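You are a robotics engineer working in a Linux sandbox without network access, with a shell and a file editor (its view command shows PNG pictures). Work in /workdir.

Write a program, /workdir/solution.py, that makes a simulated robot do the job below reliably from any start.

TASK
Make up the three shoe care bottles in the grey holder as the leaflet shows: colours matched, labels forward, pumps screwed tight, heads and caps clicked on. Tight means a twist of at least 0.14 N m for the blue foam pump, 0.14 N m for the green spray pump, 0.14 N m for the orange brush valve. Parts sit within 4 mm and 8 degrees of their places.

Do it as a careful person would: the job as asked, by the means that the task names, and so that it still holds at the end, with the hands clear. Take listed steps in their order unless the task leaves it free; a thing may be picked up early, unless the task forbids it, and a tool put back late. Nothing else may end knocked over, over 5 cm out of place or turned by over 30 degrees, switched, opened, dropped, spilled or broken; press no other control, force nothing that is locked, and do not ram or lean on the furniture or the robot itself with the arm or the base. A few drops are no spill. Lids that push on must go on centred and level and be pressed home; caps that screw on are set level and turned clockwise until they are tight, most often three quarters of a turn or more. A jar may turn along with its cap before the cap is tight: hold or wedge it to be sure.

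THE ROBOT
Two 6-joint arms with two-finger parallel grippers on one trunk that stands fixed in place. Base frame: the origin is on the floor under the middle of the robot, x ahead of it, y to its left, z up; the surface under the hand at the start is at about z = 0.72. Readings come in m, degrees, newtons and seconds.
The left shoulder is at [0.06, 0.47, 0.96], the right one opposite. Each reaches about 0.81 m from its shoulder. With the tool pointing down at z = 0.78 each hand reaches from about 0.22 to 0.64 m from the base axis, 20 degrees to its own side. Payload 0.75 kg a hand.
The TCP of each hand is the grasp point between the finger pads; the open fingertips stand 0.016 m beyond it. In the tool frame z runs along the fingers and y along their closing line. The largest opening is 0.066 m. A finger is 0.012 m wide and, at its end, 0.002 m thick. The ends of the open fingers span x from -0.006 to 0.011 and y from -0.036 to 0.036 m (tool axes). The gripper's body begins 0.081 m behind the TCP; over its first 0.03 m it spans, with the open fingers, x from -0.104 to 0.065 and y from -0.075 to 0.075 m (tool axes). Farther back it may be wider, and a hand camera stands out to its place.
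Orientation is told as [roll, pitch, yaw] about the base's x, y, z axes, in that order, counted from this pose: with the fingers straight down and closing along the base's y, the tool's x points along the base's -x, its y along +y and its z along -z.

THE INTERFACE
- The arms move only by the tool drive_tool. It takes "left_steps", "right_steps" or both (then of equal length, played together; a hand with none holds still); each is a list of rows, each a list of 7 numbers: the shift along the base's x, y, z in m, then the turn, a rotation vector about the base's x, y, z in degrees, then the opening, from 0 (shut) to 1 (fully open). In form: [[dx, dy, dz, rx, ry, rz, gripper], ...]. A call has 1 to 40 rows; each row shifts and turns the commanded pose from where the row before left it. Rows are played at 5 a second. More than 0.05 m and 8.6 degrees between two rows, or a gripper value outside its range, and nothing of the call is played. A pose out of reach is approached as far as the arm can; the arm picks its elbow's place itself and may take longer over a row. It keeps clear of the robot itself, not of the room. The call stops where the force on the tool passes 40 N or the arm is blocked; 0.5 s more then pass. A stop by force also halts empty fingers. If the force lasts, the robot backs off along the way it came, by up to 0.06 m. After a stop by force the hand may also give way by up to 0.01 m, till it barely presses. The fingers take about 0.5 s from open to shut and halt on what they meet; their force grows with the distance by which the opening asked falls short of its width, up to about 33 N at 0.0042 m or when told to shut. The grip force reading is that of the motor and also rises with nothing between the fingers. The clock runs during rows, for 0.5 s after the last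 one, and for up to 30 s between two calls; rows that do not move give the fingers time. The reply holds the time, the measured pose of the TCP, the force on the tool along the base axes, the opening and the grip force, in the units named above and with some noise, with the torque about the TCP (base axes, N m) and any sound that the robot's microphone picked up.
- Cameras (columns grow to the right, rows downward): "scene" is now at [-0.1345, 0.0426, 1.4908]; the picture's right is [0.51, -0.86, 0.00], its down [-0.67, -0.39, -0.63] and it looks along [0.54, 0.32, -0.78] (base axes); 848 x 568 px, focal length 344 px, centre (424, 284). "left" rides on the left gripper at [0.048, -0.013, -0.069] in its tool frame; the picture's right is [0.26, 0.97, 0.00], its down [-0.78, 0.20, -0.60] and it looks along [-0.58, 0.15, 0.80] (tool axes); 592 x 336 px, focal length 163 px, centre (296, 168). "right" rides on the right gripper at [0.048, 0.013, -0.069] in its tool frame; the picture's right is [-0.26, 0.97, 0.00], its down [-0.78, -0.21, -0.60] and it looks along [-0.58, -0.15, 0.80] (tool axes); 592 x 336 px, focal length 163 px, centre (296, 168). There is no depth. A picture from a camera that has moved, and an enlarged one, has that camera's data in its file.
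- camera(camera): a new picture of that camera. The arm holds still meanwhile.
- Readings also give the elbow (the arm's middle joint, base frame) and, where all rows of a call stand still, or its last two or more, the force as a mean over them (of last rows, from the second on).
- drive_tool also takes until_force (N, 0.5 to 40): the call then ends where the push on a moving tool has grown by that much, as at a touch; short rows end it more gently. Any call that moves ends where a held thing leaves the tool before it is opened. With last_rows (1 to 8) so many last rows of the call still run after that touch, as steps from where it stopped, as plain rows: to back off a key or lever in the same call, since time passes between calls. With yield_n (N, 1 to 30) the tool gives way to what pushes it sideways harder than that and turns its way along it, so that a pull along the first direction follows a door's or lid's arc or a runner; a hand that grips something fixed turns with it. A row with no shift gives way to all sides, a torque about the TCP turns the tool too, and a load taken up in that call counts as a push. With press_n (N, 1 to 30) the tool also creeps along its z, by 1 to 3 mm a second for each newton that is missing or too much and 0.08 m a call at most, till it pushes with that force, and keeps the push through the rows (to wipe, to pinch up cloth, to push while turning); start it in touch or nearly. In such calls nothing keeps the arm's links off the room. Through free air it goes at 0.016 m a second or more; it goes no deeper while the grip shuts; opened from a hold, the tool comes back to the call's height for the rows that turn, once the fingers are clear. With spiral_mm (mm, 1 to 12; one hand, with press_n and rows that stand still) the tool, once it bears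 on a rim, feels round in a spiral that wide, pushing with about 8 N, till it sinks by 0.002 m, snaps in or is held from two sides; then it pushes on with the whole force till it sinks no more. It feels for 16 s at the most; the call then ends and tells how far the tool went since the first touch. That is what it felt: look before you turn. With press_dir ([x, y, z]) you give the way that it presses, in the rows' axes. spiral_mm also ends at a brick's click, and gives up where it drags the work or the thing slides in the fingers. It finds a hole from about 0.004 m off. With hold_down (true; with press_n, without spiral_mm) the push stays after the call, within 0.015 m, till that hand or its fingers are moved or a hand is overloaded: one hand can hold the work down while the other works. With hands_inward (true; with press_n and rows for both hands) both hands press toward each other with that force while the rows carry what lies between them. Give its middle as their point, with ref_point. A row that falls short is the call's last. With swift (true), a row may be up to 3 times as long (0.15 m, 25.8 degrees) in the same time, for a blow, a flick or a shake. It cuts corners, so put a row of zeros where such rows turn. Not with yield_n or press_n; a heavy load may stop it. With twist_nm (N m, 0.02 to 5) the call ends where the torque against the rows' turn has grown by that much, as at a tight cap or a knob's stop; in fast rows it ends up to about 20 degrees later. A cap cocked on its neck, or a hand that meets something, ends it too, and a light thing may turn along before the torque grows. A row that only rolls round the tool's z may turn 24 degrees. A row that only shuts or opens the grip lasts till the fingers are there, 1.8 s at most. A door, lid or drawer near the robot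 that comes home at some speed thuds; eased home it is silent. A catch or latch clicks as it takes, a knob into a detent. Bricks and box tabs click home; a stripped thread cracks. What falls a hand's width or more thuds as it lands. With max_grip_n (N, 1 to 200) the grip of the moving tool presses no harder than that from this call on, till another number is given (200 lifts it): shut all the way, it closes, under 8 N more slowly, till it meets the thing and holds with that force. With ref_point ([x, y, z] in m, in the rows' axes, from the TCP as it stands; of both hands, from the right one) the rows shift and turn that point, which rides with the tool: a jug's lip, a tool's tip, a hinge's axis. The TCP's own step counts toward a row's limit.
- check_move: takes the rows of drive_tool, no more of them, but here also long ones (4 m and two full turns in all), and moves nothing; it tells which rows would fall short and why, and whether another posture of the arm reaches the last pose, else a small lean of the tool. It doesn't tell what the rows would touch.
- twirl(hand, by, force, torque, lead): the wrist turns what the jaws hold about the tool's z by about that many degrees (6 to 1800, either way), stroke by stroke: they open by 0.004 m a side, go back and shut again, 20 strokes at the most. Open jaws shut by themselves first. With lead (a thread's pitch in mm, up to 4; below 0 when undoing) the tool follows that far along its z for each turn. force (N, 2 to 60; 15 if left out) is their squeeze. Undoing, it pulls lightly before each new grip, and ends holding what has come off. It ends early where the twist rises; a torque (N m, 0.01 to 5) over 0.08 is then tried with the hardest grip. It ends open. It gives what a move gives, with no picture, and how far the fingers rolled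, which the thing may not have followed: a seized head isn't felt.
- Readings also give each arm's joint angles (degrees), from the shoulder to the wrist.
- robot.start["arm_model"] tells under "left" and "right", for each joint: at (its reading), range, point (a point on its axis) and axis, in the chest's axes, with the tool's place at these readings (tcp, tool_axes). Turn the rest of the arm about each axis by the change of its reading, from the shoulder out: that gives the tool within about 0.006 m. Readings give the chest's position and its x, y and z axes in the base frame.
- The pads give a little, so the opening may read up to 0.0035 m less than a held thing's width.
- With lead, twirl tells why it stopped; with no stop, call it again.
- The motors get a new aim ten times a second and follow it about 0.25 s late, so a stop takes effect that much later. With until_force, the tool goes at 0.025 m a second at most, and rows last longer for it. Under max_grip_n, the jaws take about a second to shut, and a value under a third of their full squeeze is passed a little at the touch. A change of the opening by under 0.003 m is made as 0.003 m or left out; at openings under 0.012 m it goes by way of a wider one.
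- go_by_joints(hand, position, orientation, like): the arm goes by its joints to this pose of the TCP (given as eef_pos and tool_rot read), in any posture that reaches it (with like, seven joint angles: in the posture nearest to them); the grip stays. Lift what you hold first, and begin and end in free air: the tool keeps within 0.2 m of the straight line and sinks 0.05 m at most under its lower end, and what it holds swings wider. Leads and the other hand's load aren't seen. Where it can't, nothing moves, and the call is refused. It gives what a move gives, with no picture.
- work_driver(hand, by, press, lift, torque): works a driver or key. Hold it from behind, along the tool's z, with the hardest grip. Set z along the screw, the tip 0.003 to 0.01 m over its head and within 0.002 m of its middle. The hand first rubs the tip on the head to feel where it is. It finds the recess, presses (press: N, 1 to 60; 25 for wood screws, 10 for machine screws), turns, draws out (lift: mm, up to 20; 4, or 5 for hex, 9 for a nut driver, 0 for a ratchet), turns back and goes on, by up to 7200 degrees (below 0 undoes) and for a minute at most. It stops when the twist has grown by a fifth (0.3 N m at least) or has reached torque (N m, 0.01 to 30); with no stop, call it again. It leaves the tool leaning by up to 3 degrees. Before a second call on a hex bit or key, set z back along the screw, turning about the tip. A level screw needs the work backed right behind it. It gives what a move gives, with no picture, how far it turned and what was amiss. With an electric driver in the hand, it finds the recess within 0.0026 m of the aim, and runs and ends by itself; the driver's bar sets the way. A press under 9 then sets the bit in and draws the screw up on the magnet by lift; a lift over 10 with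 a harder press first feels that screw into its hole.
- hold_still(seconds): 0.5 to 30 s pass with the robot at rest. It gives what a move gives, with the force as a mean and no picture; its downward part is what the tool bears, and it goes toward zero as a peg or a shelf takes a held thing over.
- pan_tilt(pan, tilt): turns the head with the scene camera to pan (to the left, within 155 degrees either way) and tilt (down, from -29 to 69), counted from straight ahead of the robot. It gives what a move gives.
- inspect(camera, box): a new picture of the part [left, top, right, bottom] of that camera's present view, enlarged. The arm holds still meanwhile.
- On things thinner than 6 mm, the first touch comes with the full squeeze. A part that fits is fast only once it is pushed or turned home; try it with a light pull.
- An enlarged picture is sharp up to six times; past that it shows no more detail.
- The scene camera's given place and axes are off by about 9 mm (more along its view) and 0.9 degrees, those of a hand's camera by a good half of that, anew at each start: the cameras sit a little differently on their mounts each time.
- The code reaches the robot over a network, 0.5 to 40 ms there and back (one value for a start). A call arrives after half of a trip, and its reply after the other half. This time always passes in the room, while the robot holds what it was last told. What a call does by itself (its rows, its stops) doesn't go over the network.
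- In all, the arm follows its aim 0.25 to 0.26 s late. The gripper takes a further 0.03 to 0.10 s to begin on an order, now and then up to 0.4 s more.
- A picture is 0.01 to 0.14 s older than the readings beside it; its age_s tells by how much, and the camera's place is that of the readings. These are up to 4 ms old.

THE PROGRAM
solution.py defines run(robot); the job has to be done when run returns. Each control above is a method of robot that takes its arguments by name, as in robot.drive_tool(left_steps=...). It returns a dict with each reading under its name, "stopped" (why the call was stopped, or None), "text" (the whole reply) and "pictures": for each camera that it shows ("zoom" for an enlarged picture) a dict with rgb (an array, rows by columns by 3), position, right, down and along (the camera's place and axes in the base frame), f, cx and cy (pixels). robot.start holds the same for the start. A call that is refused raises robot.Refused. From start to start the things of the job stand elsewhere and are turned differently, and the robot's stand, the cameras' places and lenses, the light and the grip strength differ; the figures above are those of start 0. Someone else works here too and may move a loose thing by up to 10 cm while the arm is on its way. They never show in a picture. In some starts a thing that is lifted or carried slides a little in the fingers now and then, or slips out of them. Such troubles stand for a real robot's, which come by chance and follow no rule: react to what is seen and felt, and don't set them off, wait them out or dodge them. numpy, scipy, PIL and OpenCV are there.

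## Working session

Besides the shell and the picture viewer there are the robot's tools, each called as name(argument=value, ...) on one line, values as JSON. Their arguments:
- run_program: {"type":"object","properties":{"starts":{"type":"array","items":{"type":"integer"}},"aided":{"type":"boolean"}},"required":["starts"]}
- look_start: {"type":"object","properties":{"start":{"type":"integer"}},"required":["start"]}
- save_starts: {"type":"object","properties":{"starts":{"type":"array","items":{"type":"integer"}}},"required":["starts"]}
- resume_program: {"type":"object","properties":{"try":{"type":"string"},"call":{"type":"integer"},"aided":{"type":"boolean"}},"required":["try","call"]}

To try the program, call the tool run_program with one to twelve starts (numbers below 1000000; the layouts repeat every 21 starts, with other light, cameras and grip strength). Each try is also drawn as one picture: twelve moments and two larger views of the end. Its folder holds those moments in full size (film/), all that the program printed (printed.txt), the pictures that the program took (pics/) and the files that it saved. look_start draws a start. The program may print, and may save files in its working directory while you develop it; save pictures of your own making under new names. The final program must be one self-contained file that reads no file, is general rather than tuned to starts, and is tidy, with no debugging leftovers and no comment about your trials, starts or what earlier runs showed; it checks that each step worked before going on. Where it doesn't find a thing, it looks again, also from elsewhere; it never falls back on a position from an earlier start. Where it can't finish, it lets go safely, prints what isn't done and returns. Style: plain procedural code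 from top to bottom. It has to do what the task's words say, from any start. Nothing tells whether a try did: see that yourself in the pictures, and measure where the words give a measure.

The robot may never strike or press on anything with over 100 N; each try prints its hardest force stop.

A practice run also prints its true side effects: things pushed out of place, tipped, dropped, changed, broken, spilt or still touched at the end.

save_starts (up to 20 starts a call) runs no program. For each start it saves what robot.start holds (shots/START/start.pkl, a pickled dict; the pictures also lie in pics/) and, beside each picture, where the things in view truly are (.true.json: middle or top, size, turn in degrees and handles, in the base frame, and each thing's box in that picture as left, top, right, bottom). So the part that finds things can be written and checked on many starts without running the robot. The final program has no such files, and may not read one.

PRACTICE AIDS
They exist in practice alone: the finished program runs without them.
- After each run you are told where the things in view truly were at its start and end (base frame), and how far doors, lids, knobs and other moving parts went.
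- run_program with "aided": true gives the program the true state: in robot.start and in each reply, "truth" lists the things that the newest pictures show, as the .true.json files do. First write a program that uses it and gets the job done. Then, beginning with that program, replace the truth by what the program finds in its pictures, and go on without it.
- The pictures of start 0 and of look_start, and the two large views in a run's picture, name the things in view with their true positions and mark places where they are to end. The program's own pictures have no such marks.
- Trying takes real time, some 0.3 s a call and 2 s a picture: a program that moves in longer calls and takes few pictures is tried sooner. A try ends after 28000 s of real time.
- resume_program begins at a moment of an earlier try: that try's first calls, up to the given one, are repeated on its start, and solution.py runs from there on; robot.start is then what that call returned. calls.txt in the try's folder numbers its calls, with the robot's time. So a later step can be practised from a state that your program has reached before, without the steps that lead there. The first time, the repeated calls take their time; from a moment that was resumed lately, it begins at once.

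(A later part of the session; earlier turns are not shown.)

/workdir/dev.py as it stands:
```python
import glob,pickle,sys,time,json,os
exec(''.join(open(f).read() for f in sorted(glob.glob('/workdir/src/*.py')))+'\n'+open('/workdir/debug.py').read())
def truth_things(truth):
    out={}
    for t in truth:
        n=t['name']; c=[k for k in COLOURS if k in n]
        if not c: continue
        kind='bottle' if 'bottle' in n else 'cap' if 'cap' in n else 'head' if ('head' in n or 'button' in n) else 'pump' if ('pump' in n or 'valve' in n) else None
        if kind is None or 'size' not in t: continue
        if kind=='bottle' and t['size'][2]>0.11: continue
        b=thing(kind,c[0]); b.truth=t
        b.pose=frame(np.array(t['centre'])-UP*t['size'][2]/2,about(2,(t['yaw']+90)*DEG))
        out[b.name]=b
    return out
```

```bash
cd /workdir; cat src/i_job.py; sed -n 1012,1040p runs/030_start46/log.txt | cut -c1-200
```

```text
# ---------------------------------------------------------------- the job

def set_aside(cell, arm):
    """Puts what a hand still holds down at a free spot."""
    plan = plan_set_down(cell, arm.load, arm, arm.in_hand, arm.width + 1.5 * MM)
    put_down(cell, plan if np.isfinite(plan.cost) else plan_any_spot(cell, arm))


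def retire_both(cell):
    """Takes both arms out of the way, the higher hand first unless the other is in its way."""
    first, second = sorted(cell.arms, key=lambda arm: -arm.tool[2, 3])
    if plan_path(cell, first, rest_joints(first), first.opening, persist=False) is None:
        first, second = second, first
    retire(cell, first)
    retire(cell, second)


def front_label_shows(cell, bottle, views):
    """False if the views show the front of a bottle in the holder to be bare."""
    seen, white = sum(label_evidence(bottle, view, obstacles(cell, bottle)) for view in views)[0]
    log("front label", bottle.name, seen, white)  #DBG
    return seen < 8 or white > 0.3 * seen


def take_stock(cell):
    """Frees the hands and looks the bench over; finds anew whatever is not where it was."""
    for arm in cell.arms:
        if arm.load is not None:
            set_aside(cell, arm)
    retire_both(cell)
    for part in cell.parts:
        part.pose = seat_of(cell, part, part.proud) if part.fitted else part.pose
    views = bench_views(cell)
    if not refine(cell, views):
        raise Trouble("the bench could not be made out")
    for part in cell.parts:
        if part.pose is None or (part.expected > 20 and part.share < 0.3) or (not part.fitted and sunken(cell, part)):
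            print(f"Looking for the {part.name}.")
            part.pose, part.fitted, part.oriented = None, False, False
        elif part.kind == "bottle" and part.fitted and not front_label_shows(cell, part, views):
            part.fitted = part.oriented = False
    search_for(cell, cell.parts, views)
    read_labels(cell, views)
    for part in cell.parts:
        if part.kind in KINDS[2:] and not (part.oriented or part.fitted):
            read_ends(cell, part, views)
        if not part.fitted:
            judge(cell, part)
    compare(cell, "stock")  #DBG


def make_move(cell):
    """Fastens the part that rests on its seat, or else moves the next part."""
    resting = next((part for part in cell.parts if part.seated and not part.fitted), None)
    part, plan = (resting, None) if resting else next_move(cell)
    try:
        if resting:
            (screw_tight if part.kind == "pump" else press_again)(cell, part)
        elif plan:
            log("PLAN", part.name, plan.arm.name, "cost %.1f" % plan.cost, "final" if plan.final else "relay", "pinch" * (plan.lift is not None), "w", plan.width / MM, "lean", round(np.arccos(-(part.pose @ plan.hold)[2, 2]) / DEG), round(np.arccos(-plan.tool[2, 2]) / DEG), "t", cell.reply["time"])  #DBG
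            take(cell, plan)
            (fit_part if plan.final else put_down)(cell, plan)
        else:
            look_closer(cell, part)
            raise Trouble("there is no way to take the " + part.name)
    except Trouble:
        part.troubles += 1
        part.oriented &= part.kind == "bottle"
        raise


def work(cell):
    """Surveys the bench and makes move after move, taking stock in between, till all is done or nothing helps."""
    setbacks = 0
    for _ in range(70):
        try:
            if not cell.surveyed:
                survey(cell)
            take_stock(cell)
            checkpoint(cell, "stock")  #DBG
            if all(part.fitted for part in cell.parts):
                return
            make_move(cell)
            setbacks = 0
        except Exception as trouble:
            print(f"Setback: {trouble}.")
            log("TROUBLE", trouble, "" if isinstance(trouble, Trouble) else "CRASH " + traceback.format_exc())  #DBG
            setbacks += 1
            if setbacks > 7:
                return


def wind_up(cell):
    """Lowers what is still held till it stands, lets go, and takes the arms away."""
    for arm in cell.arms:
        if arm.load is not None:
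            drop = carry(arm.load.pose, arm.load.skin)[:, 2].min() - TABLE_Z
            move_straight(cell, arm, shifted(arm.tool, -(drop + 2 * MM) * UP), free=False, until_force=12)
            let_go(cell, arm)
    retire_both(cell)


def run(robot):
    cell = make_cell(robot)
    work(cell)
    try:
        wind_up(cell)
    except Exception as trouble:
        print(f"The arms could not be taken away: {trouble}.")
    undone = [part.name for part in cell.parts if not part.fitted]
    print("Not done: " + ", ".join(undone) + "." if undone else "All three bottles are made up.")
    log("END", undone, cell.reply["time"])  #DBG
TROUBLE not found: blue bottle, blue pump 
  #683 1327.6 l 54 [211.8 490.4 1097.9] w65.5 g 0.0 F [1.4 0.2 1.1] T [-0.01 -0.03 0]  
  #684 1330.9 l 54 [289.7 504.2 1031.3] w65.5 g 0.0 F [0.9 0.5 -0.1] T [0 0.01 0.04]  
      err [0.39 0.06 0.01 -0.11 -0.16 0.4] way [1 1 1 -1 -1 -1] [0.4 1.2 -0.3]
FIT 130 s[-0.1 0.1 0.4 0 0 -0] Ho:905/979 R:367/367 gB:36/38 oB:41/41 gP:61/61 oP:62/63 bH:64/70 gH:95/95 oH:121/121 bC:70/70 gC:93/93 oC:70/70 V s69/75 s598/630 s280/286 s170/175 s630/663 s238/239 gH
front label green bottle 40.0 31.0
front label orange bottle 40.0 30.0
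  guess blue bottle view 0 [266 459 741] [0.32 0.95 -0] own 0.61 all 22/36
  guess blue bottle view 0 [266 457 740] [0.27 0.95 0.13] own 0.63 all 24/36
  guess blue bottle view 0 [260 438 741] [0.32 0.95 -0] own 1.00 all 37/37
  guess blue bottle view 0 [261 440 739] [0.32 0.95 -0.01] own 1.00 all 37/37
  guess blue bottle view 0 [230 423 741] [-0.95 0.31 0] own 0.59 all 19/32
  guess blue bottle view 0 [232 426 736] [-0.95 0.31 0.02] own 0.58 all 18/31
  #691 1343.6 r 40 [507.6 -177.3 916.1] w65.8 g 0.1 F [-0.1 0.1 0] T [0 -0.03 -0.03]  
      err [0.02 0.19 -0.22 1.53 -0.14 -1.93] way [1 1 -1 1 -1 -1] [1.9 1.5 1.2]
FIT 131 r[-0.1 -0 -0.9 -0.1 -0.2 -0.1]  Ho:128/129 R:114/115 gB:36/44 oB:49/54 gP:43/47 oP:83/95 bH:19/27 gH:39/58 oH:34/34 bC:97/140 gC:77/77 oC:140/140 V r433/481 r426/479 oH[-0.2 0.9 0 -0 -0 0] gC[
  #694 1352.9 r 40 [282.1 -500.7 1033.7] w65.8 g 0.0 F [0.4 -0.1 -1] T [0.02 0.03 -0.03]  
      err [-0.1 -0.1 -0.16 0.11 0.17 -0.01] way [-1 1 1 -1 -1 -1] [-0.1 0 1.2]
  #695 1361.5 l 49 [517.7 110.8 980.8] w65.5 g 0.0 F [-0.1 -0.6 2.1] T [0.05 0.04 0.03]  
  #696 1363.8 l 49 [540.2 95.8 882] w65.5 g 0.1 F [2.9 -1.9 -0.5] T [0.05 -0.02 -0.01]  
      err [-0.08 0.13 -0.01 -0.21 -0.19 0.42] way [-1 1 -1 -1 -1 1] [-0.3 -1.3 -1]
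FIT 132 l[0.2 -0.4 0 0.1 0 -0.1]  Ho:234/276 gB:68/68 oB:17/17 gP:105/122 gH:98/106 bC:135/136 oC:102/102 V l374/407 l385/420
  #699 1371.5 l 32 [402.5 -69.8 913.9] w65.5 g 0.0 F [-1.4 0.8 -0.5] T [-0.01 -0.02 -0.06]  
      err [-0.08 0.16 -0.21 0.42 0.56 -0.1] way [-1 1 1 -1 -1 1] [-1.6 0.2 -1.5]
FIT 133 l[0.1 0.3 -0.1 0 0.1 0.1]  Ho:12/15 R:85/85 oB:31/32 oP:67/81 bH:10/10 bC:32/32 gC:42/45 oC:48/48 V l327/348
  #701 1380.1 l 38 [415.5 -45.5 926.6] w65.5 g 0.0 F [0.8 -1 -0.9] T [0.01 0.02 -0.01]  
      err [0.02 -0.39 0.3 0.09 -0.27 0.03] way [1 1 -1 -1 -1 1] [0.5 0.5 2.2]
FIT 134 l[0.2 -0 -0.1 -0 -0 -0]  Ho:187/189 R:77/77 gB:27/27 oB:31/34 gP:42/44 oP:31/41 bH:10/10 gC:39/44 oC:35/35 V l479/501
  #703 1386.5 l 26 [367.6 -38 886] w65.5 g 0.2 F [-1.3 1.2 -0.7] T [0 0.05 -0.04]  
```

```bash
cd /workdir; sed -n 1,330p src/f_plan.py
```

```text
# ---------------------------------------------------------------- clearance

PAD = np.array([3.2, 0, 12]) * MM
FAR = 20 * MM
GAP = 3.5 * MM
BACK_OFF = 0.065

# The robot keeps its hands from behind and below this edge, a little off its own deck.
DECK_FRONT, DECK_TOP = 0.19, 0.835

# What else stands at the bench, in the holder's axes (mm): cloth, tray, tin, tub, the dryer with its
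# handle and plug, and the things along the walls.
BENCH = [((54, -104, 0), (300, 152, 3.5)), ((-160, 276, 0), (34, 474, 23)), ((152, -250, 0), (232, -170, 27)),
         ((105, 190, 0), (280, 315, 64)), ((55, -800, 10), (420, -303, 330)), ((85, -800, 320), (420, -290, 600)),
         ((22, -334, 57), (55, -321, 71)), ((22, -334, 189), (55, -321, 203)), ((108, -303, 0), (160, -282, 45)),
         ((55, 345, 0), (240, 490, 45)), ((260, -290, 0), (500, 520, 240)), ((-200, 490, 0), (500, 800, 110))]
BENCH_DRUMS = [(102, -180, (0, 26, 38)), (22, -327.3, (57, 203, 6.5))]


def bench(holder):
    bodies = [thing("bench", pose=holder.pose, solids=[block(low, high)]) for low, high in BENCH]
    return bodies + [thing("bench", pose=holder.pose @ frame((x * MM, y * MM, 0)), solids=[drum(*size)])
                     for x, y, size in BENCH_DRUMS]


def skin(solids, spacing):
    """Points spread over the faces of some solids, and twice as closely along their edges."""
    points = []
    for piece in solids:
        hull = ConvexHull(piece.points)
        for triangle, normal, others in zip(piece.points[hull.simplices], hull.equations[:, :3], hull.neighbors):
            count = int(4 * np.linalg.norm(np.ptp(triangle, axis=0)) / spacing) + 1
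            shares = np.array([(i, j, count - i - j) for i in range(count + 1) for j in range(count + 1 - i)])
            on_edge = np.any((shares == 0) & (hull.equations[others, :3] @ normal < 0.9), axis=1)
            points.append(np.c_[shares / count @ triangle, np.where(np.any(shares == count, axis=1), 0, 2 - on_edge)])
    points = np.vstack(points)
    points = points[np.argsort(points[:, 3], kind="stable")]
    cells = np.round(points[:, :3] / spacing * np.where(points[:, 3:] < 2, 2, 1))
    return points[np.unique(np.c_[cells, points[:, 3] < 2], axis=0, return_index=True)[1], :3]


def hand_skin(side):
    """Points on a shut hand, how each moves as it opens, and the margin that each is to keep."""
    end, knuckle, *rest = hand_shape(side, 0)[2:]
    finger = np.vstack([end.points, skin([end], 7 * MM), skin([knuckle], 11 * MM)])
    rest = np.vstack([skin(rest[:3], 15 * MM), skin(rest[3:4], 11 * MM), skin(rest[4:], 25 * MM)])
    points = np.vstack([finger, finger * (1, -1, 1), rest])
    slide = np.outer(np.repeat([0.5, -0.5, 0], [len(finger), len(finger), len(rest)]), (0, 1, 0))
    outermost = np.unique(np.vstack([piece.points for piece in hand_shape(side, 0.045)]), axis=0)
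    return Record(points=points, slide=slide, outermost=outermost, margins=np.interp(points[:, 2], (-0.15, -0.07, 0.016), (4 * MM, 2.5 * MM, 0.3 * MM)))


def obstacles(cell, *but):
    return [body for body in placed(cell) + cell.bench if body not in but]


def clearance(points, bodies, margins=0.0, floor=TABLE_Z):
    """For each set of points, how far it keeps from the table and the bodies, up to FAR."""
    flat = points.reshape(-1, 3)
    least = flat[:, 2] - floor
    reach = FAR + np.max(margins)
    if len(flat):
        columns = flat.T.copy()
        low, high = columns.min(1), columns.max(1)
    for body in bodies if len(flat) else []:
        extent = carry(body.pose, hull_points(body))
        start, end = extent.min(0) - reach, extent.max(0) + reach
        if np.any(start > high) or np.any(end < low):
            continue
        near = np.flatnonzero((columns[2] < end[2]) & (columns[1] > start[1]) & (columns[1] < end[1]))
        near = near[(columns[0, near] > start[0]) & (columns[0, near] < end[0])]
        local = carry(inverse(body.pose), flat[near])
        for piece in body.solids:
            least[near] = np.minimum(least[near], (piece.planes[:, :3] @ local.T + piece.planes[:, 3:]).max(0))
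    return np.minimum((least.reshape(points.shape[:-1]) - margins).min(-1), FAR)


def hand_clearance(arm, tools, openings, bodies, floor=TABLE_Z, caution=1.0):
    openings, hand = np.broadcast_to(openings, len(tools)), arm.skin
    return np.concatenate([clearance(carry(tools[k:k + 100], hand.points + openings[k:k + 100, None, None] * hand.slide),
                                     bodies, caution * hand.margins, floor) for k in range(0, len(tools) or 1, 100)])


def snag(part, shifts, bodies):
    """How far the shifts would drive a part into the bodies, beyond what it touches already."""
    points = carry(part.pose, part.skin)
    depths = np.zeros(len(shifts))
    for body in bodies:
        rooms = clearance(points + np.vstack([np.zeros(3), shifts])[:, None], [body], floor=0)
        depths = np.maximum(depths, min(rooms[0], 0) - rooms[1:])
    return depths


def posture_room(arm, q):
    """How far the joints are from their stops, the hand's cameras from the forearm, and the hand from the deck (as an angle)."""
    chain = links(arm, q)
    cameras = carry(chain.tool, np.array([(-111, 0, -130), (-74, 0, -145), (66, 0, -95)]) * MM) - chain.places[..., 3:4, :]
    outermost = carry(chain.tool, arm.skin.outermost)
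    off_deck = np.maximum(outermost[..., 0] - DECK_FRONT, outermost[..., 2] - DECK_TOP).min(-1)
    return np.minimum.reduce([joint_room(q), angle_between(cameras, -chain.axes[..., 3:4, :]).min(-1) - 22 * DEG, off_deck * DEG / (2 * MM)])


# ---------------------------------------------------------------- choosing grips
# A hold is the tool's pose in a part's own axes. A part that cannot go straight to its seat is
# put down at a free spot on the table and taken afresh from there.

SEAT_HEIGHT = dict(bottle=5.7 * MM, pump=89 * MM, head=28.3 * MM, cap=18.3 * MM)
PARENT = dict(pump="bottle", head="pump", cap="pump")
RISE = dict(bottle=0.05, pump=0.09, head=0.03, cap=0.045)
RELAY_COST = 2.5

# The angles from upright at which a part may be put down, the best first.
SET_DOWN_TILTS = dict(bottle=[0], pump=[90, 70, 110, 45, 135], head=[0, 90, 25, 115, 180], cap=[0, 90, 20, 115, 180])

# Where the pads may take a part: height on its axis and width (mm), cost, and whether it can be fitted so.
GRIP_PLACES = dict(bottle=[(56, 42, 0, True), (72, 42, 0.6, True)],
                   pump=[(9.5, 35.2, 0, True), (-10, 12.8, 1.5, False), (-32, 4.4, 3, False)],
                   head=[(9, 20.6, 0, True)], cap=[(26, 34.4, 0, True)])

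# Where it may be pinched in a tight place: range of heights and width (mm), the angle by which the
# closing line is turned towards the axis, how much more or less that may be, and the room (mm) forfeited.
PINCH_PLACES = dict(bottle=[(92, 98, 23.4, 0, 3, 0)], head=[(5, 15, 20.6, 0, 25, 0)], cap=[(14, 36, 34.4, 0, 25, 0)],
                    pump=[(3, 15, 35.2, 0, 15, 0), (-12, -5, 12.8, 0, 15, 0.5), (-48, -25, 4.4, 0, 15, 1),
                          (-57, -48, 4.4, 0, 15, 2.5), (13, 13, 26, 90, 10, 1.2), (31, 37, 6, 0, 15, 1.5)])


def part_named(cell, kind, colour):
    return next(part for part in cell.parts if (part.kind, part.colour) == (kind, colour))


def parent_of(cell, part):
    return part_named(cell, PARENT[part.kind], part.colour) if part.kind in PARENT else cell.holder


def seat_of(cell, part, above=0.0):
    """Where a part is to end, or a height above that."""
    parent = parent_of(cell, part)
    base = parent.pose if parent.fitted or parent is cell.holder else seat_of(cell, parent)
    across = 0.075 * (1 - COLOURS.index(part.colour)) if part.kind == "bottle" else 0
    return base @ frame((0, across, SEAT_HEIGHT[part.kind] + above))


def fixtures(cell):
    return [body for body in obstacles(cell) if body.fitted or not body.colour]


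def stacks_to_come(cell, part):
    """Stand-ins for what will be in the holder by the time that this part is fitted."""
    kinds = KINDS[:KINDS.index(part.kind) + 1]
    return [Record(pose=seat_of(cell, other), solids=other.solids) for other in cell.parts
            if other.kind in kinds and other is not part and not other.fitted]


def grips_of(part, arm):
    """The usual holds on a part, by grip and by the headings round it that are alike."""
    faces, turns = (range(0, 360, 90), [0]) if part.kind == "bottle" else ([0], range(0, 360, 15))
    rows = [(height * MM, width * MM, cost + 0.8 * (lean < 0), fits, lean * DEG, face * DEG)
            for height, width, cost, fits in GRIP_PLACES[part.kind] for lean in range(-140, 141, 10) for face in faces]
    height, width, cost, fits, lean, face = map(np.array, zip(*rows))
    holds = tool_pose(np.outer(height, UP)[:, None], face[:, None] + np.array(turns) * DEG, lean[:, None]) @ frame(-PAD)
    keep = hand_clearance(arm, holds[:, 0], width + 2 * GAP, [thing(part.kind, part.colour, frame())], -1) > 1.5 * MM
    return Record(holds=holds[keep], width=width[keep], cost=cost[keep], fits=fits[keep])


def gripped(part, in_hand):
    """A part's pose in the hand, once the closing fingers have centred it and turned it square."""
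    axis, height = in_hand[:3, 2], carry(inverse(in_hand), PAD)[2]
    lengthwise = abs(axis[1]) > 0.7
    centre = carry(in_hand, UP * (13 * MM if lengthwise else height))
    square = swing(axis, axis * ((0, 1, 0) if lengthwise else (1, 0, 1)))
    if part.kind == "bottle" and height < 87 * MM:
        face = square @ in_hand[:3, np.abs(in_hand[1, :2]).argmin()]
        square = swing(face, face * (1, 0, 1)) @ square
    return motion(np.r_[0, -centre[1], 0, turn_vector(square)], centre) @ in_hand


def hold_costs(arm, grips, pose, rise, bodies=None, wanted=True):
    """What it costs to come in, take a part at this pose and lift it (or the reverse), by grip and heading.

    Without bodies only the arm's reach counts.
    """
    tools = pose @ grips.holds
    q = joints_to_reach(arm, np.stack([tools, tools @ frame((0, 0, -BACK_OFF)), shifted(tools, rise * UP)]))
    room = np.where(np.abs(q - q[0]).max((0, -1)) < 40 * DEG, posture_room(arm, q).min(0), -1)
    slope = np.abs(tools[..., 2, 1])
    costs = 1.5 * np.exp(-room.clip(0) / (6 * DEG)) + 0.8 * (1 + tools[..., 2, 2]) + 3 * slope ** 2 + grips.cost[:, None]
    alive = np.nonzero((room > 2.5 * DEG) & (tools[..., 2, 2] < 0.1) & (slope < 0.75) & np.reshape(wanted, (-1, 1)))
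    least = np.full(len(alive[0]), FAR)
    for back, lift in ((0, 0), (1, 0), (0.25, 0), (0.6, 0), (0, 0.3), (0, 1)) if bodies is not None else ():
        moved = shifted(tools[alive] @ frame((0, 0, -back * BACK_OFF)), lift * rise * UP)
        openings = grips.width[alive[0]] + (0 if lift else 2 * GAP)
        least = np.minimum(least, hand_clearance(arm, moved, openings, bodies, TABLE_Z - 1.5 * MM) - 3 * MM * back)
        alive, least = tuple(index[least > 0] for index in alive), least[least > 0]
    result = np.full(costs.shape, np.inf)
    result[alive] = costs[alive] + 2.5 * np.exp(-least / (2.5 * MM))
    return result


def lift_for(part, bodies):
    """How far a part has to be lifted to come free; 0 if something is over it."""
    heights = np.arange(1, 11) * 0.01
    free = (clearance(carry(part.pose, part.skin) + np.outer(heights, UP)[:, None], bodies) > 0) & (heights > 0.035)
    count = free.argmax() + 1 if free.any() else 4
    return heights[count - 1] if snag(part, np.outer(heights[:count], UP), bodies).max() < 3 * MM else 0


def pick_costs(cell, part, bodies):
    """The costs of the usual holds on a part where it lies; holds like those that failed cost more."""
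    lift = lift_for(part, bodies)
    costs = np.array([hold_costs(arm, part.grips, part.pose, lift, bodies, lift > 0) for arm in cell.arms])
    return costs + 2.0 * likeness(part.pose @ part.grips.holds, part.failed)


def likeness(tools, others):
    """For each tool pose, roughly how many of the others are like it."""
    return sum(np.exp(-np.sum(((tools - other)[..., :3, :] * (3, 3, 3, 70)) ** 2, axis=(-1, -2))) for other in others)


def best_hold(cell, grips, start, end, pose):
    """The plan with the cheapest arm and grip that serve at both ends, given the hold costs there."""
    total = start.min(2) + end.min(2)
    arm, grip = np.unravel_index(total.argmin(), total.shape)
    return Record(cost=total[arm, grip], arm=cell.arms[arm], hold=grips.holds[grip, start[arm, grip].argmin()],
                  width=grips.width[grip], way=-UP, lift=None, final=False,
                  pose=pose, tool=pose @ grips.holds[grip, end[arm, grip].argmin()])


def free_spots(cell, part, bodies, tilt):
    """Poses on the open table in which a part could be put down, by spot and turn, and a cost for each."""
    spots = carry(cell.holder.pose, np.mgrid[-0.175:0:0.025, -0.46:0.25:0.025, 0:1].reshape(3, -1).T)
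    axes = about(2, np.arange(0, 360, 30 if tilt % 180 else 15 if part.kind == "bottle" else 360) * DEG) @ about(1, tilt * DEG)
    centre = part.solids[0].middle
    poses = frame(spots[:, None] + ((centre - hull_points(part)) @ axes[0, 2]).max() * UP - axes @ centre, axes)
    disc = np.vstack([ring(z, share, 16) for z in (0.004, 0.017) for share in (1, 0.5)])
    inner, outer = (clearance(spots[:, None] + disc * (radius, radius, 1), bodies, floor=0)[:, None] for radius in (0.027, 0.04))
    tail = carry(poses, np.outer((0.6, 1), UP) * hull_points(part)[:, 2].min())
    tail[..., 2] = TABLE_Z + 0.0175
    clear = (inner > 4 * MM) & (clearance(tail, bodies, floor=0) > 12 * MM)
    return poses, np.where(clear, 1 - outer / FAR, np.inf)


def plan_relay(cell, part, grips, start, end, bodies, best):
    """A plan, if there is a better one than the best so far, that takes a part to a free spot.

    start has the costs of the grips where the part lies, end those of its usual grips at its seat.
    """
    for rank, tilt in enumerate(SET_DOWN_TILTS[part.kind]):
        if best.cost > 20 or not rank:
            poses, costs = free_spots(cell, part, bodies, tilt)
            best = best_spot(cell, part, grips, start, end, bodies, best, poses, costs + 1.5 * rank)
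    return best


def best_spot(cell, part, grips, start, end, bodies, best, poses, costs):
    """Tries the most promising of some set-down poses, and returns the better of their plans and the best so far."""
    spots = poses[:, 0, :3, 3]
    distances = np.array([np.linalg.norm(spots[:, :2] - arm.shoulder[:2], axis=1) for arm in cell.arms])
    strain = (np.maximum(distances - 0.48, 0) / 0.1) ** 2 + (np.maximum(0.27 - distances, 0) / 0.04) ** 2
    merit = costs.min(1) + 0.5 * np.linalg.norm(spots - core(part), axis=1)
    merit += sum((strain + np.minimum(each.min((1, 2)), 50)[:, None]).min(0) for each in (start, end))
    options = []
    for _ in range(6):
        spot = merit.argmin()
        merit[np.linalg.norm(spots - spots[spot], axis=1) < 0.06] = np.inf
        options += [(poses[spot, k], costs[spot, k]) for k in np.flatnonzero(np.isfinite(costs[spot]))]

    def by_way_of(pose, cost, around):
        stages = (grips, pose, start), (part.grips, at_rest(part, pose), end)
        down, up = (np.array([hold_costs(arm, these, there, 0.04, around, np.isfinite(each).any(1))
                              for arm, each in zip(cell.arms, other_end)]) for these, there, other_end in stages)
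        plan = best_hold(cell, grips, start, down, pose)
        plan.cost += cost + RELAY_COST + min(best_hold(cell, part.grips, up, end, pose).cost, 20)
        return plan

    bounds = [by_way_of(*option, None).cost for option in options]
    for tried, k in enumerate(np.argsort(bounds)[:24]):
        if bounds[k] + 0.7 < best.cost and (tried < 8 or best.cost > 20):
            best = min(best, by_way_of(*options[k], bodies), key=lambda plan: plan.cost)
    return best


def seat_costs(cell, part, bodies):
    seat = seat_of(cell, part)
    costs = np.array([hold_costs(arm, part.grips, seat, RISE[part.kind], bodies, part.grips.fits) for arm in cell.arms])
    return costs + 2.0 * likeness(seat @ part.grips.holds, part.failed)


def plan_move(cell, part, bodies, due, keep_clear):
    """How to take a part by a usual grip, to its seat if it is due and else to a free spot."""
    start, best = pick_costs(cell, part, bodies), Record(cost=np.inf)
    if not np.isfinite(start).any():
        return best
    to_come = stacks_to_come(cell, part)
    end = seat_costs(cell, part, bodies if due else fixtures(cell) + to_come)
    if due:
        best = best_hold(cell, part.grips, start, end, seat_of(cell, part))
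        best.final = True
        if best.cost < RELAY_COST + start.min() + end.min() + 1.5 or not np.isfinite(end).any():
            return best
    return plan_relay(cell, part, part.grips, start, end, obstacles(cell, part) + to_come + keep_clear, best)


def pinches(place, genes):
    """The holds, openings and ways out that rows of numbers from 0 to 1 stand for, and a toll for odd ones."""
    low, high, width, across, most_skew, forfeit = place
    spread = 2 * genes.T - 1
    height, skew, lean = low + genes[:, 0] * (high - low), spread[1] * most_skew, spread[2] * (45 if across else 180)
    pads = PAD + np.c_[2.7 * spread[3], 0 * skew, 2.3 * spread[4]] * MM
    holds = frame(np.outer(height * MM, UP), about(2, spread[5] * 2 * np.pi) @ about(0, (across + skew) * DEG))
    holds = holds @ tool_pose(12.5 * MM * UP * bool(across), np.pi * (spread[9] > 0), lean * DEG) @ frame(-pads)
    ways = unit(np.c_[spread[6], 0.4 * spread[7], -np.ones(len(genes))])
    toll = forfeit + 0.6 * spread[1] ** 2 + 0.25 * (spread[3] ** 2 + spread[4] ** 2) + 0.2 * (spread[6] ** 2 + spread[7] ** 2)
    return holds, (width / np.cos(skew * DEG) + 3 + 12 * genes[:, 8]) * MM, ways, toll * MM


def pinch_merits(arm, part, place, genes, bodies, to_beat):
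    """How much room each pinch has on its way in and out, less its tolls."""
    holds, openings, ways, toll = pinches(place, genes)
    tools = part.pose @ holds
    outs = np.einsum("nij,nj->ni", tools[:, :3, :3], ways)
    q = joints_to_reach(arm, np.stack([tools, shifted(tools, outs * BACK_OFF)]))
    reach = np.where(np.abs(q[1] - q[0]).max(1) < 40 * DEG, posture_room(arm, q).min(0), -1)
    room = np.where((reach > 1.5 * DEG) & (outs[:, 2] > 0.2) & (tools[:, 2, 2] < 0.1), 7 * MM, -1.0)
    toll = toll + 2 * MM * np.exp(-reach.clip(0) / (2 * DEG)) + 1.5 * MM * likeness(tools, part.failed)
    for back in (0, 0.065, 0.015, 0.03, 0.006, 0.046):
        k = np.flatnonzero(room - toll > to_beat)
        moved = shifted(tools[k], outs[k] * back)
        room[k] = np.minimum(room[k], hand_clearance(arm, moved, openings[k], bodies, TABLE_Z - 3 * MM, 0.15) - 0.03 * back)
```

```bash
cd /workdir; sed -n 330,600p src/f_plan.py
```

```text
        room[k] = np.minimum(room[k], hand_clearance(arm, moved, openings[k], bodies, TABLE_Z - 3 * MM, 0.15) - 0.03 * back)
        if back < 0.04:
            room[k] = np.minimum(room[k], 2 * hand_clearance(arm, moved, openings[k], [part], 0, 0) - 2 * MM)
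    k = np.flatnonzero(room - toll > to_beat)
    depths = snag(part, np.vstack([outs[k] * back for back in (0.015, 0.035, 0.065)]), bodies).reshape(3, -1).max(0)
    return room - toll - np.bincount(k, 2 * np.maximum(depths - 0.7 * MM, 0), len(room))


def best_pinch(cell, part, bodies):
    """Breeds pinches, for each arm and each place on a part, and returns the one with the most room."""
    best = Record(merit=-1.0)
    near = [body for body in bodies if np.linalg.norm(np.clip(core(part), *np.percentile(
        carry(body.pose, hull_points(body)), (0, 100), axis=0)) - core(part)) < 0.3]
    for place, arm in itertools.product(PINCH_PLACES[part.kind], cell.arms):
        if best.merit > (6 - place[5]) * MM:
            continue
        genes = cell.random.uniform(size=(5000, 10))
        merits = pinch_merits(arm, part, place, genes, near, -0.02)
        for scale in 0.24 * 0.86 ** np.arange(18):
            order = np.argsort(-merits)[:25]
            if merits[order[0]] < max(best.merit, -0.004) - 0.08 * scale:
                break
            young = np.repeat(genes[order], 12, axis=0)
            young = np.clip(young + cell.random.normal(size=young.shape) * scale * (1, 1, 0.17, 1, 1, 0.13, 1, 1, 1, 0.3), 0, 1)
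            genes = np.vstack([genes[order], young])
            merits = np.r_[merits[order], pinch_merits(arm, part, place, young, near, max(merits[order[-1]], -0.02))]
        if merits.max() > best.merit:
            holds, _, ways, _ = pinches(place, genes[merits.argmax(), None])
            best = Record(merit=merits.max(), arm=arm, hold=holds[0], way=ways[0], width=place[2] * MM)
    return best


def holds_like(part, in_hand):
    """The holds that are the same to a part as the one in which it is held."""
    return frame(axes=about(2, np.arange(0, 360, 360 if part.kind == "bottle" else 15) * DEG)) @ inverse(in_hand)


def plan_set_down(cell, part, arm, in_hand, width, keep_clear=()):
    """How to take a part, held like this, to a free spot."""
    holds = holds_like(part, in_hand)
    grips = Record(holds=holds[None], width=np.array([width]), cost=np.zeros(1))
    start = np.array([np.full((1, len(holds)), 0 if each is arm else np.inf) for each in cell.arms])
    to_come = stacks_to_come(cell, part)
    end = seat_costs(cell, part, fixtures(cell) + to_come)
    return plan_relay(cell, part, grips, start, end, obstacles(cell, part) + to_come + list(keep_clear), Record(cost=np.inf))


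def plan_any_spot(cell, arm):
    """How to take the load to any free spot that the hand can reach, however hard it may be to take from there."""
    part, bodies = arm.load, obstacles(cell, arm.load)
    for tilt in SET_DOWN_TILTS[part.kind]:
        poses, costs = (each.reshape(-1, *each.shape[2:]) for each in free_spots(cell, part, bodies, tilt))
        order = np.argsort(costs)[:np.isfinite(costs).sum()]
        for some in np.split(order, np.arange(150, len(order), 150)) if len(order) else []:
            tools = poses[some, None] @ holds_like(part, arm.in_hand)
            totals = hold_costs(arm, Record(holds=tools, width=np.full(len(some), arm.width), cost=costs[some]), frame(), 0.03, bodies)
            spot, hold = np.unravel_index(totals.argmin(), totals.shape)
            if np.isfinite(totals[spot, hold]):
                return Record(arm=arm, pose=poses[some[spot]], tool=tools[spot, hold])
    raise Trouble(f"there is no place for the {part.name}")


def plan_pinch(cell, part, pinch, keep_clear):
    """How to draw a part out of a tight place by a pinch, and take it to a free spot."""
    plan = plan_set_down(cell, part, pinch.arm, gripped(part, inverse(pinch.hold)), pinch.width, keep_clear)
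    plan.hold, plan.way, plan.lift = pinch.hold, pinch.way, (part.pose @ pinch.hold)[:3, :3] @ pinch.way * BACK_OFF
    return plan


def swept_hands(part, plan):
    """The hand at the places where a plan needs room, as bodies."""
    solids = hand_shape(plan.arm.side, plan.width + 2 * GAP, 4)
    tools = [part.pose @ plan.hold @ frame(plan.way * back) for back in (0, 0.03, BACK_OFF)]
    tools += [plan.tool @ frame((0, 0, -back)) for back in (0, 0.03, BACK_OFF)] if getattr(plan, "final", False) else []
    lifted = [Record(pose=shifted(part.pose, height * UP), solids=part.solids) for height in (0.01, 0.025)]
    return [Record(pose=tool, solids=solids) for tool in tools] + lifted


def plan_for(cell, part, due, waiting=(), keep_clear=()):
    """The next move towards taking a part, as a plan: its own, or that of a loose part in its way. None if there is none."""
    bodies, fixed, keep_clear = obstacles(cell, part), fixtures(cell), list(keep_clear)
    plan = plan_move(cell, part, bodies, due, keep_clear)
    plan.part = part
    if plan.cost < 12:
        return plan

    def clear_for(wish):
        swept = swept_hands(part, wish)
        rooms = {other: clearance(carry(other.pose, other.skin)[None], swept, floor=0)[0]
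                 for other in bodies if other not in fixed and other not in waiting}
        for other in sorted(rooms, key=rooms.get) if len(waiting) < 2 else []:
            move = rooms[other] < 2 * MM and plan_for(cell, other, False, [*waiting, part], keep_clear + swept)
            if move:
                return move

    wish = plan_move(cell, part, fixed, due, keep_clear)
    move = wish.cost < min(plan.cost - 2, 20) and clear_for(wish)
    if move or plan.cost < 20:
        return move or plan
    pinch, wish = best_pinch(cell, part, bodies), None
    if pinch.merit < 4 * MM:
        wish = best_pinch(cell, part, fixed)
        move = wish.merit > pinch.merit + 1 * MM and clear_for(wish)
    log("PINCH", part.name, round(pinch.merit / MM, 1), wish and round(wish.merit / MM, 1))  #DBG
    if not move and pinch.merit > -(3 + min(part.troubles, 4)) * MM:
        plan = min(plan, plan_pinch(cell, part, pinch, keep_clear), key=lambda each: each.cost)
        plan.part = part
    return move or (plan if np.isfinite(plan.cost) else None)


def plan_press(cell, part):
    """How to take hold of a head or a cap that rests on its seat, to press it on."""
    costs = seat_costs(cell, part, obstacles(cell, part))
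    plan = best_hold(cell, part.grips, costs, costs, part.pose)
    if not np.isfinite(plan.cost):
        raise Trouble("there is no way to take the " + part.name)
    plan.part = part
    return plan


def hemmed_in(cell, part):
    """Whether a part lies over the holder, or would be hard to take once the holder fills."""
    to_come = stacks_to_come(cell, part)
    room = clearance(carry(part.pose, part.skin)[None], to_come, 0.1, 0)[0] + 0.1
    if room < 8 * MM or room > 0.11:
        return room < 8 * MM
    now, later = (pick_costs(cell, part, fixtures(cell) + more).min() for more in ([], to_come))
    return later > now + 1.5 or (later > 4 and room < 0.07)


def next_move(cell):
    """The part to move next and its plan, if any: parts that the bottles would hem in first, then the leaflet's steps in order."""
    loose = [part for part in cell.parts if not part.fitted]
    due = [part for part in loose if part.kind == loose[0].kind]
    early = [part for part in loose if part not in due and part.troubles < 4 and hemmed_in(cell, part)]
    for part in early + sorted(due, key=lambda part: part.troubles):
        plan = plan_for(cell, part, part in due)
        if plan:
            return plan.part, plan
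    return min(due, key=lambda part: part.troubles), None


# ---------------------------------------------------------------- choosing paths

def raised(arm, q, angle):
    """The joints with the hand lifted from the shoulder, and still pointing the same way."""
    tool, stiff = links(arm, q).tool, q - angle * (np.arange(6) == 1)
    lifted = joints_for(arm, frame(links(arm, stiff).places[3] + tool[:3, 2] * HAND_LENGTH, tool[:3, :3]))
    return np.clip(lifted, JOINT_LOW, JOINT_HIGH) if np.abs(lifted - q).max() < 50 * DEG else stiff


def efforts(nodes):
    """How long the joints take from each node to the next."""
    return np.abs(np.diff(nodes, axis=0) * (1, 1.4, 1, 0.45, 0.6, 0.3)).max(1) + 1e-6


def through(arm, nodes, fine):
    """Joint angles along straight lines through the nodes: close enough to check, or spaced as rows."""
    nodes = np.array(nodes)
    marks = np.r_[0, np.cumsum(efforts(nodes))]
    pace = (2.4 if arm.load is not None else 3.4) * DEG
    shares = np.linspace(0, 1, int(marks[-1] / DEG) + 2) if fine else eased(int(marks[-1] / pace) + 3)
    path = np.array([np.interp(shares * marks[-1], marks, joint) for joint in nodes.T]).T
    if arm.load is not None and arm.load.kind == "bottle" and arm.load.pose[2, 2] > 0.9:
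        path[:-1] = keep_upright(arm, path[:-1])
    return path


def keep_upright(arm, path):
    """The path with the hand turned about the wrist so that its load stands plumb."""
    tools = true_tool(arm, path)
    tilts = Rotation.from_rotvec(np.cross((tools @ arm.in_hand)[:, :3, 2], UP)).as_matrix()
    return joints_to_reach(arm, frame(carry(tools, (0, 0, -HAND_LENGTH)), tilts @ tools[:, :3, :3]) @ frame((0, 0, HAND_LENGTH)))


def path_rooms(arm, path, opening, bodies):
    """The clearance of hand, load and forearm at each point of a path, and how far the hand has come there."""
    chain, tools = links(arm, path + arm.state[ZEROS]), true_tool(arm, path)
    forearm = np.linspace(chain.places[:, 2], chain.places[:, 3], 8, axis=1)
    rooms = np.minimum(hand_clearance(arm, tools, opening, bodies), clearance(forearm, bodies, 0.04))
    if arm.load is not None:
        rooms = np.minimum(rooms, clearance(carry(tools @ arm.in_hand, arm.load.skin), bodies))
    steps = np.linalg.norm(np.diff(tools[:, :3, 3], axis=0), axis=1) + 0.1 * np.abs(np.diff(path, axis=0)).max(1)
    return rooms, np.r_[0, np.cumsum(steps)]


def ways_out(arm, q, opening, bodies):
    """Short lists of nodes that lead from q into the open, the roomiest first."""
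    tool, ways = links(arm, q).tool, []
    sideways = about(2, np.arange(8) * np.pi / 4)[:, :, 0]
    for direction in [-tool[:3, 2], UP, *sideways, *unit(sideways + UP)]:
        for length in (0.03, 0.08):
            node = joints_for(arm, shifted(tool, direction * length))
            if np.abs(node - q).max() < 40 * DEG and posture_room(arm, node) > 0:
                rooms, gone = path_rooms(arm, through(arm, [q, node], True), opening, bodies)
                ways.append((rooms[-1] + 3 * min(rooms.min() - rooms[0], 0) + 0.002 * direction[2], node))
    ways.sort(key=lambda way: -way[0])
    return [[node, raised(arm, node, angle * DEG)] for _, node in ways[:3] for angle in (8, 22)]


def route_merit(arm, nodes, opening, bodies):
    """0 if the way through the nodes keeps well clear of the bodies, and the less the tighter it is."""
    path, fine = (through(arm, nodes, each) for each in (False, True))
    posture = posture_room(arm, fine)
    if np.abs(np.diff(np.vstack([arm.q, path]), axis=0)).max() > 25 * DEG or posture.min() < min(posture[0], posture[-1], 0) - DEG:
        return -np.inf
    rooms, gone = path_rooms(arm, fine, opening, bodies)
    wanted = np.minimum(0.9 * FAR, np.minimum(rooms[0] + 0.15 * gone, rooms[-1] + 0.15 * (gone[-1] - gone))) - 1 * MM
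    return 0.0 if np.all(rooms >= wanted) else (rooms - np.minimum(wanted, 3 * MM)).min() + 0.05 * (rooms - wanted).min() - 20 * MM


def exposure(cell, arm, nodes):
    """How long and how high a way carries the load, and how far from the middle of the open table."""
    shares = np.linspace(0.1, 0.9, 5)[:, None, None]
    tools = true_tool(arm, nodes[:-1] + shares * np.diff(nodes, axis=0))
    places = carry(inverse(cell.holder.pose) @ tools @ arm.in_hand, arm.load.solids[0].middle)
    harm = np.maximum(places[..., 2], 0.07) + 0.4 * np.abs(places[..., 0] + 0.09) + 3 * np.maximum(-0.14 - places[..., 0], 0)
    return harm.mean(0) @ efforts(nodes)


def safer_way(cell, arm, nodes, opening, bodies):
    """Shifts the nodes of a way bit by bit so that a fall of the load would do less harm, keeping it as clear."""
    merit, longest = route_merit(arm, nodes, opening, bodies), efforts(nodes).argmax()
    nodes = np.insert(nodes, longest + 1, nodes[longest:longest + 2].mean(0), axis=0)
    least, checks = exposure(cell, arm, nodes), 0
    for _ in range(300):
        k, trial = cell.random.integers(1, len(nodes) - 1), nodes.copy()
        drawn = np.array([1, 4, 1]) * cell.random.exponential(size=3) ** 2
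        near = drawn @ nodes[k - 1:k + 2] / drawn.sum()
        trial[k] = joints_for(arm, shifted(links(arm, near).tool, cell.random.normal(size=3) * 0.02))
        if checks < 50 and np.abs(trial[k] - near).max() < 15 * DEG and exposure(cell, arm, trial) < 0.985 * least:
            checks += 1
            if route_merit(arm, trial, opening, bodies) > merit - 0.05 * MM:
                nodes, least = trial, exposure(cell, arm, trial)
    return nodes


def plan_path(cell, arm, goal, opening, persist=True):
    """A clear path of joint angles to the goal, which keeps a held bottle upright. None if there is none."""
    other = other_arm(cell, arm)
    bodies = obstacles(cell, arm.load) + [hand_body(other, 20)] + limb_bodies(other)
    angles = (19, 30) if any(part.pose is None for part in cell.parts) else (0, 5, 11, 19, 30)
    pairs = sorted(itertools.product(angles, repeat=2), key=lambda pair: max(pair) + sum(pair))

    def routes():
        for first, last in pairs:
            yield [raised(arm, arm.q, first * DEG), raised(arm, goal, last * DEG)]
        if persist:
            outs, ins = ([[raised(arm, q, 15 * DEG)]] + ways_out(arm, q, opening, bodies) for q in (arm.q, goal))
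            for between in ([], [rest_joints(arm)]):
                yield from (out + between + back[::-1] for out in outs for back in ins)

    best, best_merit = None, -22 * MM if persist else -1 * MM
    for route in routes():
        nodes = np.array([arm.q, *route, goal])
        merit = route_merit(arm, nodes, opening, bodies)
        if merit > best_merit:
            best, best_merit = nodes, merit
        if merit == 0:
            break
    if best is not None and arm.load is not None and angles[0] == 0:
        best = safer_way(cell, arm, best, opening, bodies)
    return None if best is None else through(arm, best, False)


def rest_joints(arm):
    return joints_for(arm, tool_pose((0.28, 0.5 * arm.side, 1.03)))
```

```bash
cd /workdir; cat t58.py; cat t54.py; grep -n "def restore" -A32 debug.py; grep -n "def checkpoint" -A22 debug.py; sed -n 1026,1050p runs/030_start62/log.txt | cut -c1-220; ls runs/030_start62/*.pkl | tail -3
```

```text
from dev import *
import time
cell=restore(Record(start={},Refused=0),'029_start35',152)
arm=cell.arms[0]; part=arm.load
print(arm.in_hand, arm.width, part.pose, arm.tool)
t=time.time()
plan=plan_set_down(cell,part,arm,arm.in_hand,arm.width+1.5*MM); print(plan.cost,time.time()-t)
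bodies=obstacles(cell,part)+stacks_to_come(cell,part)
poses,costs=free_spots(cell,part,bodies,0)
holds=inverse(arm.in_hand)[None]
grips=Record(holds=holds[None],width=np.array([arm.width+1.5*MM]),cost=np.zeros(1))
ok=np.argwhere(np.isfinite(costs)); print(len(ok))
tools=poses[tuple(ok.T)]@holds[0]
q=joints_to_reach(arm,tools); room=posture_room(arm,q)
print('tool z',tools[0,2,2],tools[0,2,1],'reach',(room>2.5*DEG).sum())
good=room>2.5*DEG
hc=hand_clearance(arm,tools[good],arm.width+8*MM,bodies)
print(np.percentile(hc/MM,[0,25,50,75,100]))
n=0
for k in np.flatnonzero(good)[hc>0]:
    c=hold_costs(arm,grips,poses[tuple(ok[k])],0.04,bodies)
    if np.isfinite(c).any(): n+=1; (n<8) and print(poses[tuple(ok[k])][:3,3],c)
print(n)
t=time.time(); p=plan_any_spot(cell,arm); print(p.pose,p.tool,time.time()-t)
print(checked_tool(cell,arm,p.pose,p.tool))
print(plan_path(cell,arm,joints_to_reach(arm,shifted(p.tool,0.03*UP)),arm.width) is not None)
import re,glob,numpy as np
for f in sorted(glob.glob('runs/02[5689]_start*/log.txt')):
    cur=None; out=[]
    for n,l in enumerate(open(f),1):
        if l.startswith('PLAN'): cur=' '.join(l.split()[1:3]); held=False
        if l.startswith('in hand'):
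            held=True; v=[float(x) for x in re.search(r'\[(.*?)\]',l).group(1).split()]; sh,ex=l.split(']')[1].split()
            if float(sh)<0.6 or np.abs(v[:3]).max()>4: out.append(f'{n} inhand {cur} {v} {float(sh):.2f} {ex}')
        if l.startswith('SEATED') or l.startswith('put down') or l.startswith('TROUBLE'): held=False
        if 'slipped' in l: out.append(f'{n} SLIP {cur}')
        if l.startswith('  refit') and cur and cur in l and held:
            t=re.findall(r'(-?\d+) (\d\.\d\d) \[(.*?)\]',l); b=max(t,key=lambda x:int(x[0]))
            if np.abs([float(x) for x in b[2].split()]).max()>2: out.append(f'{n} refit {cur} {t[0][1]}->{b[1]} [{b[2]}]')
    if out: print(f[5:-8], *out, sep='\n   ')
27:def restore(robot, run, n):
28-    cell = pickle.load(open(f'/workdir/runs/{run}/cp{n}.pkl', 'rb')); cell.robot = Spy(robot, n); return cell
29-def overlay(view, bodies, others=[], k=1, reach=1.5):
30-    im = cv2.resize(view.rgb, None, fx=k, fy=k, interpolation=cv2.INTER_CUBIC)[..., ::-1].copy()
31-    e = edge_residuals(view, bodies, others, reach)
32-    for p, m, s in zip(e.pixels, e.miss, e.scale):
33-        col = (255, 0, 255) if np.isnan(m) else (0, 255, 255) if abs(m) < max(1.25, .8 * s) else (0, 0, 255)
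34-        x, y = np.round((p + .5) * k - .5).astype(int); im[max(y, 0):y + 2, max(x, 0):x + 2] = col
35-    return im
36-def grid(ims, cols, path='/workdir/v/a.png'):
37-    h = max(i.shape[0] for i in ims); w = max(i.shape[1] for i in ims); o = []
38-    for i in ims:
39-        c = np.zeros((h, w, 3), 'uint8'); c[:i.shape[0], :i.shape[1]] = i; o.append(c)
40-    while len(o) % cols: o.append(np.zeros_like(o[0]))
41-    cv2.imwrite(path, np.vstack([np.hstack(o[i:i + cols]) for i in range(0, len(o), cols)]))
42-def short(b): return (b.colour[0] if b.colour else '') + b.kind[0].upper() + ('o' if b.kind == 'holder' else '')
43-def note_fit(cell, views, shown, result, hands, head, movers):
44-    cell.fits = getattr(cell, 'fits', 0) + 1
45-    big = [f"{short(m.members[0])}{tw(m.twist)}" for m in movers if np.abs(tw(m.twist)).max() > 0.7]
46-    log(f"FIT {cell.fits}", *[f"{a.name[0]}{tw(h.twist)}" for a, h in hands.items()], 's%s' % tw(head.twist) if head.members else '', ' '.join(f"{short(b)}:{int(a)}/{int(n)}" for b, a, n in zip(shown, result.agreed, result.expected) if n > 0), 'V', *['%s%d/%d' % (v.arm.name[0] if v.arm else 's', *v.tally) for v in views], *big)
47-    if getattr(cell, 'draw', True): grid([overlay(v, shown) for v in views], 2 if len(views) < 5 else 3, f'fit{cell.fits:03d}.jpg')
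48-def note_guess(cell, part, own, result, k):
49-    log('  guess', part.name, 'view', k, (core(part) / MM).round(0), part.pose[:3, 2], 'own %.2f' % own.share[0], 'all %d/%d' % (result.agreed[0], result.expected[0]))
50-def true_things(cell):
51-    truth = cell.robot.camera(camera='scene').get('truth') or []; out = {}
52-    for t in truth:
53-        n = t['name']; c = [k for k in COLOURS if k in n]
54-        kind = 'bottle' if 'bottle' in n else 'cap' if 'cap' in n else 'head' if ('head' in n or 'button' in n) else 'pump' if ('pump' in n or 'valve' in n) else None
55-        if c and kind and 'size' in t and not (kind == 'bottle' and t['size'][2] > 0.11): out[c[0] + ' ' + kind] = t
56-        if n == 'yellow tray': out['H'] = np.array([t['centre'][0] + .063, t['centre'][1] - .375, .72])
57-    return out
58-def compare(cell, tag='', only=None):
59-    if 'truth' not in cell.robot.start: return {}
24:def checkpoint(cell, name=''):
25-    spy = cell.robot; cell.robot = None
26-    pickle.dump(cell, open(f'cp{spy.n}.pkl', 'wb')); cell.robot = spy; log('CHECKPOINT', spy.n, name)
27-def restore(robot, run, n):
28-    cell = pickle.load(open(f'/workdir/runs/{run}/cp{n}.pkl', 'rb')); cell.robot = Spy(robot, n); return cell
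29-def overlay(view, bodies, others=[], k=1, reach=1.5):
30-    im = cv2.resize(view.rgb, None, fx=k, fy=k, interpolation=cv2.INTER_CUBIC)[..., ::-1].copy()
31-    e = edge_residuals(view, bodies, others, reach)
32-    for p, m, s in zip(e.pixels, e.miss, e.scale):
33-        col = (255, 0, 255) if np.isnan(m) else (0, 255, 255) if abs(m) < max(1.25, .8 * s) else (0, 0, 255)
34-        x, y = np.round((p + .5) * k - .5).astype(int); im[max(y, 0):y + 2, max(x, 0):x + 2] = col
35-    return im
36-def grid(ims, cols, path='/workdir/v/a.png'):
37-    h = max(i.shape[0] for i in ims); w = max(i.shape[1] for i in ims); o = []
38-    for i in ims:
39-        c = np.zeros((h, w, 3), 'uint8'); c[:i.shape[0], :i.shape[1]] = i; o.append(c)
40-    while len(o) % cols: o.append(np.zeros_like(o[0]))
41-    cv2.imwrite(path, np.vstack([np.hstack(o[i:i + cols]) for i in range(0, len(o), cols)]))
42-def short(b): return (b.colour[0] if b.colour else '') + b.kind[0].upper() + ('o' if b.kind == 'holder' else '')
43-def note_fit(cell, views, shown, result, hands, head, movers):
44-    cell.fits = getattr(cell, 'fits', 0) + 1
45-    big = [f"{short(m.members[0])}{tw(m.twist)}" for m in movers if np.abs(tw(m.twist)).max() > 0.7]
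46-    log(f"FIT {cell.fits}", *[f"{a.name[0]}{tw(h.twist)}" for a, h in hands.items()], 's%s' % tw(head.twist) if head.members else '', ' '.join(f"{short(b)}:{int(a)}/{int(n)}" for b, a, n in zip(shown, result.agreed, result.expected) if n > 0), 'V', *['%s%d/%d' % (v.arm.name[0] if v.arm else 's', *v.tally) for v in views], *big)
TROUBLE no clear path 
  #674 1237.5 r 10 [538.8 -268.9 748.3] w19.8 g 33.0 F [3.9 1.8 -1.5] T [0.05 0.04 0.01] {'until_force': 12} 
      err [-0.01 0.32 -0.55 -0.06 0.2 -0.19] way [1 1 -1 1 -1 1] [1 0.2 -0.5]
  #675 1238.9 r  4 [538.4 -269.1 749] w19.8 g 33.3 F [-2.1 -1.1 0.3] T [0.05 -0.02 0.02]  
  #676 1240.5 r  4 [538.9 -268.9 749] w41.8 g 0.2 F [-0.3 -0.6 -0.1] T [0 0.06 0.01]  
  #677 1243.2 r 11 [549.9 -241.8 808.3] w41.8 g 0.1 F [-0.7 -0.6 0.6] T [0.03 0.02 0]  
      err [-0.06 0.32 -0.88 0.06 0.54 -0.28] way [1 1 -1 -1 1 -1] [0.5 0.1 1.2]
  #678 1252.7 r 57 [267 -471.2 1105.8] w41.8 g 0.0 F [1.9 -0.4 0.9] T [-0.02 -0.04 0]  
  #679 1256.6 r 57 [283.9 -492.9 1027.8] w41.8 g 0.1 F [-0.1 0 -0.3] T [-0.03 -0.01 0.01]  
      err [0.3 0.31 0 -0.15 0.07 0.21] way [-1 1 1 1 -1 1] [0.2 0.6 -1.2]
END ['blue head', 'green head', 'orange head', 'blue cap', 'green cap', 'orange cap'] 1256.6
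runs/030_start62/cp79.pkl
runs/030_start62/cp95.pkl
runs/030_start62/moves.pkl
```

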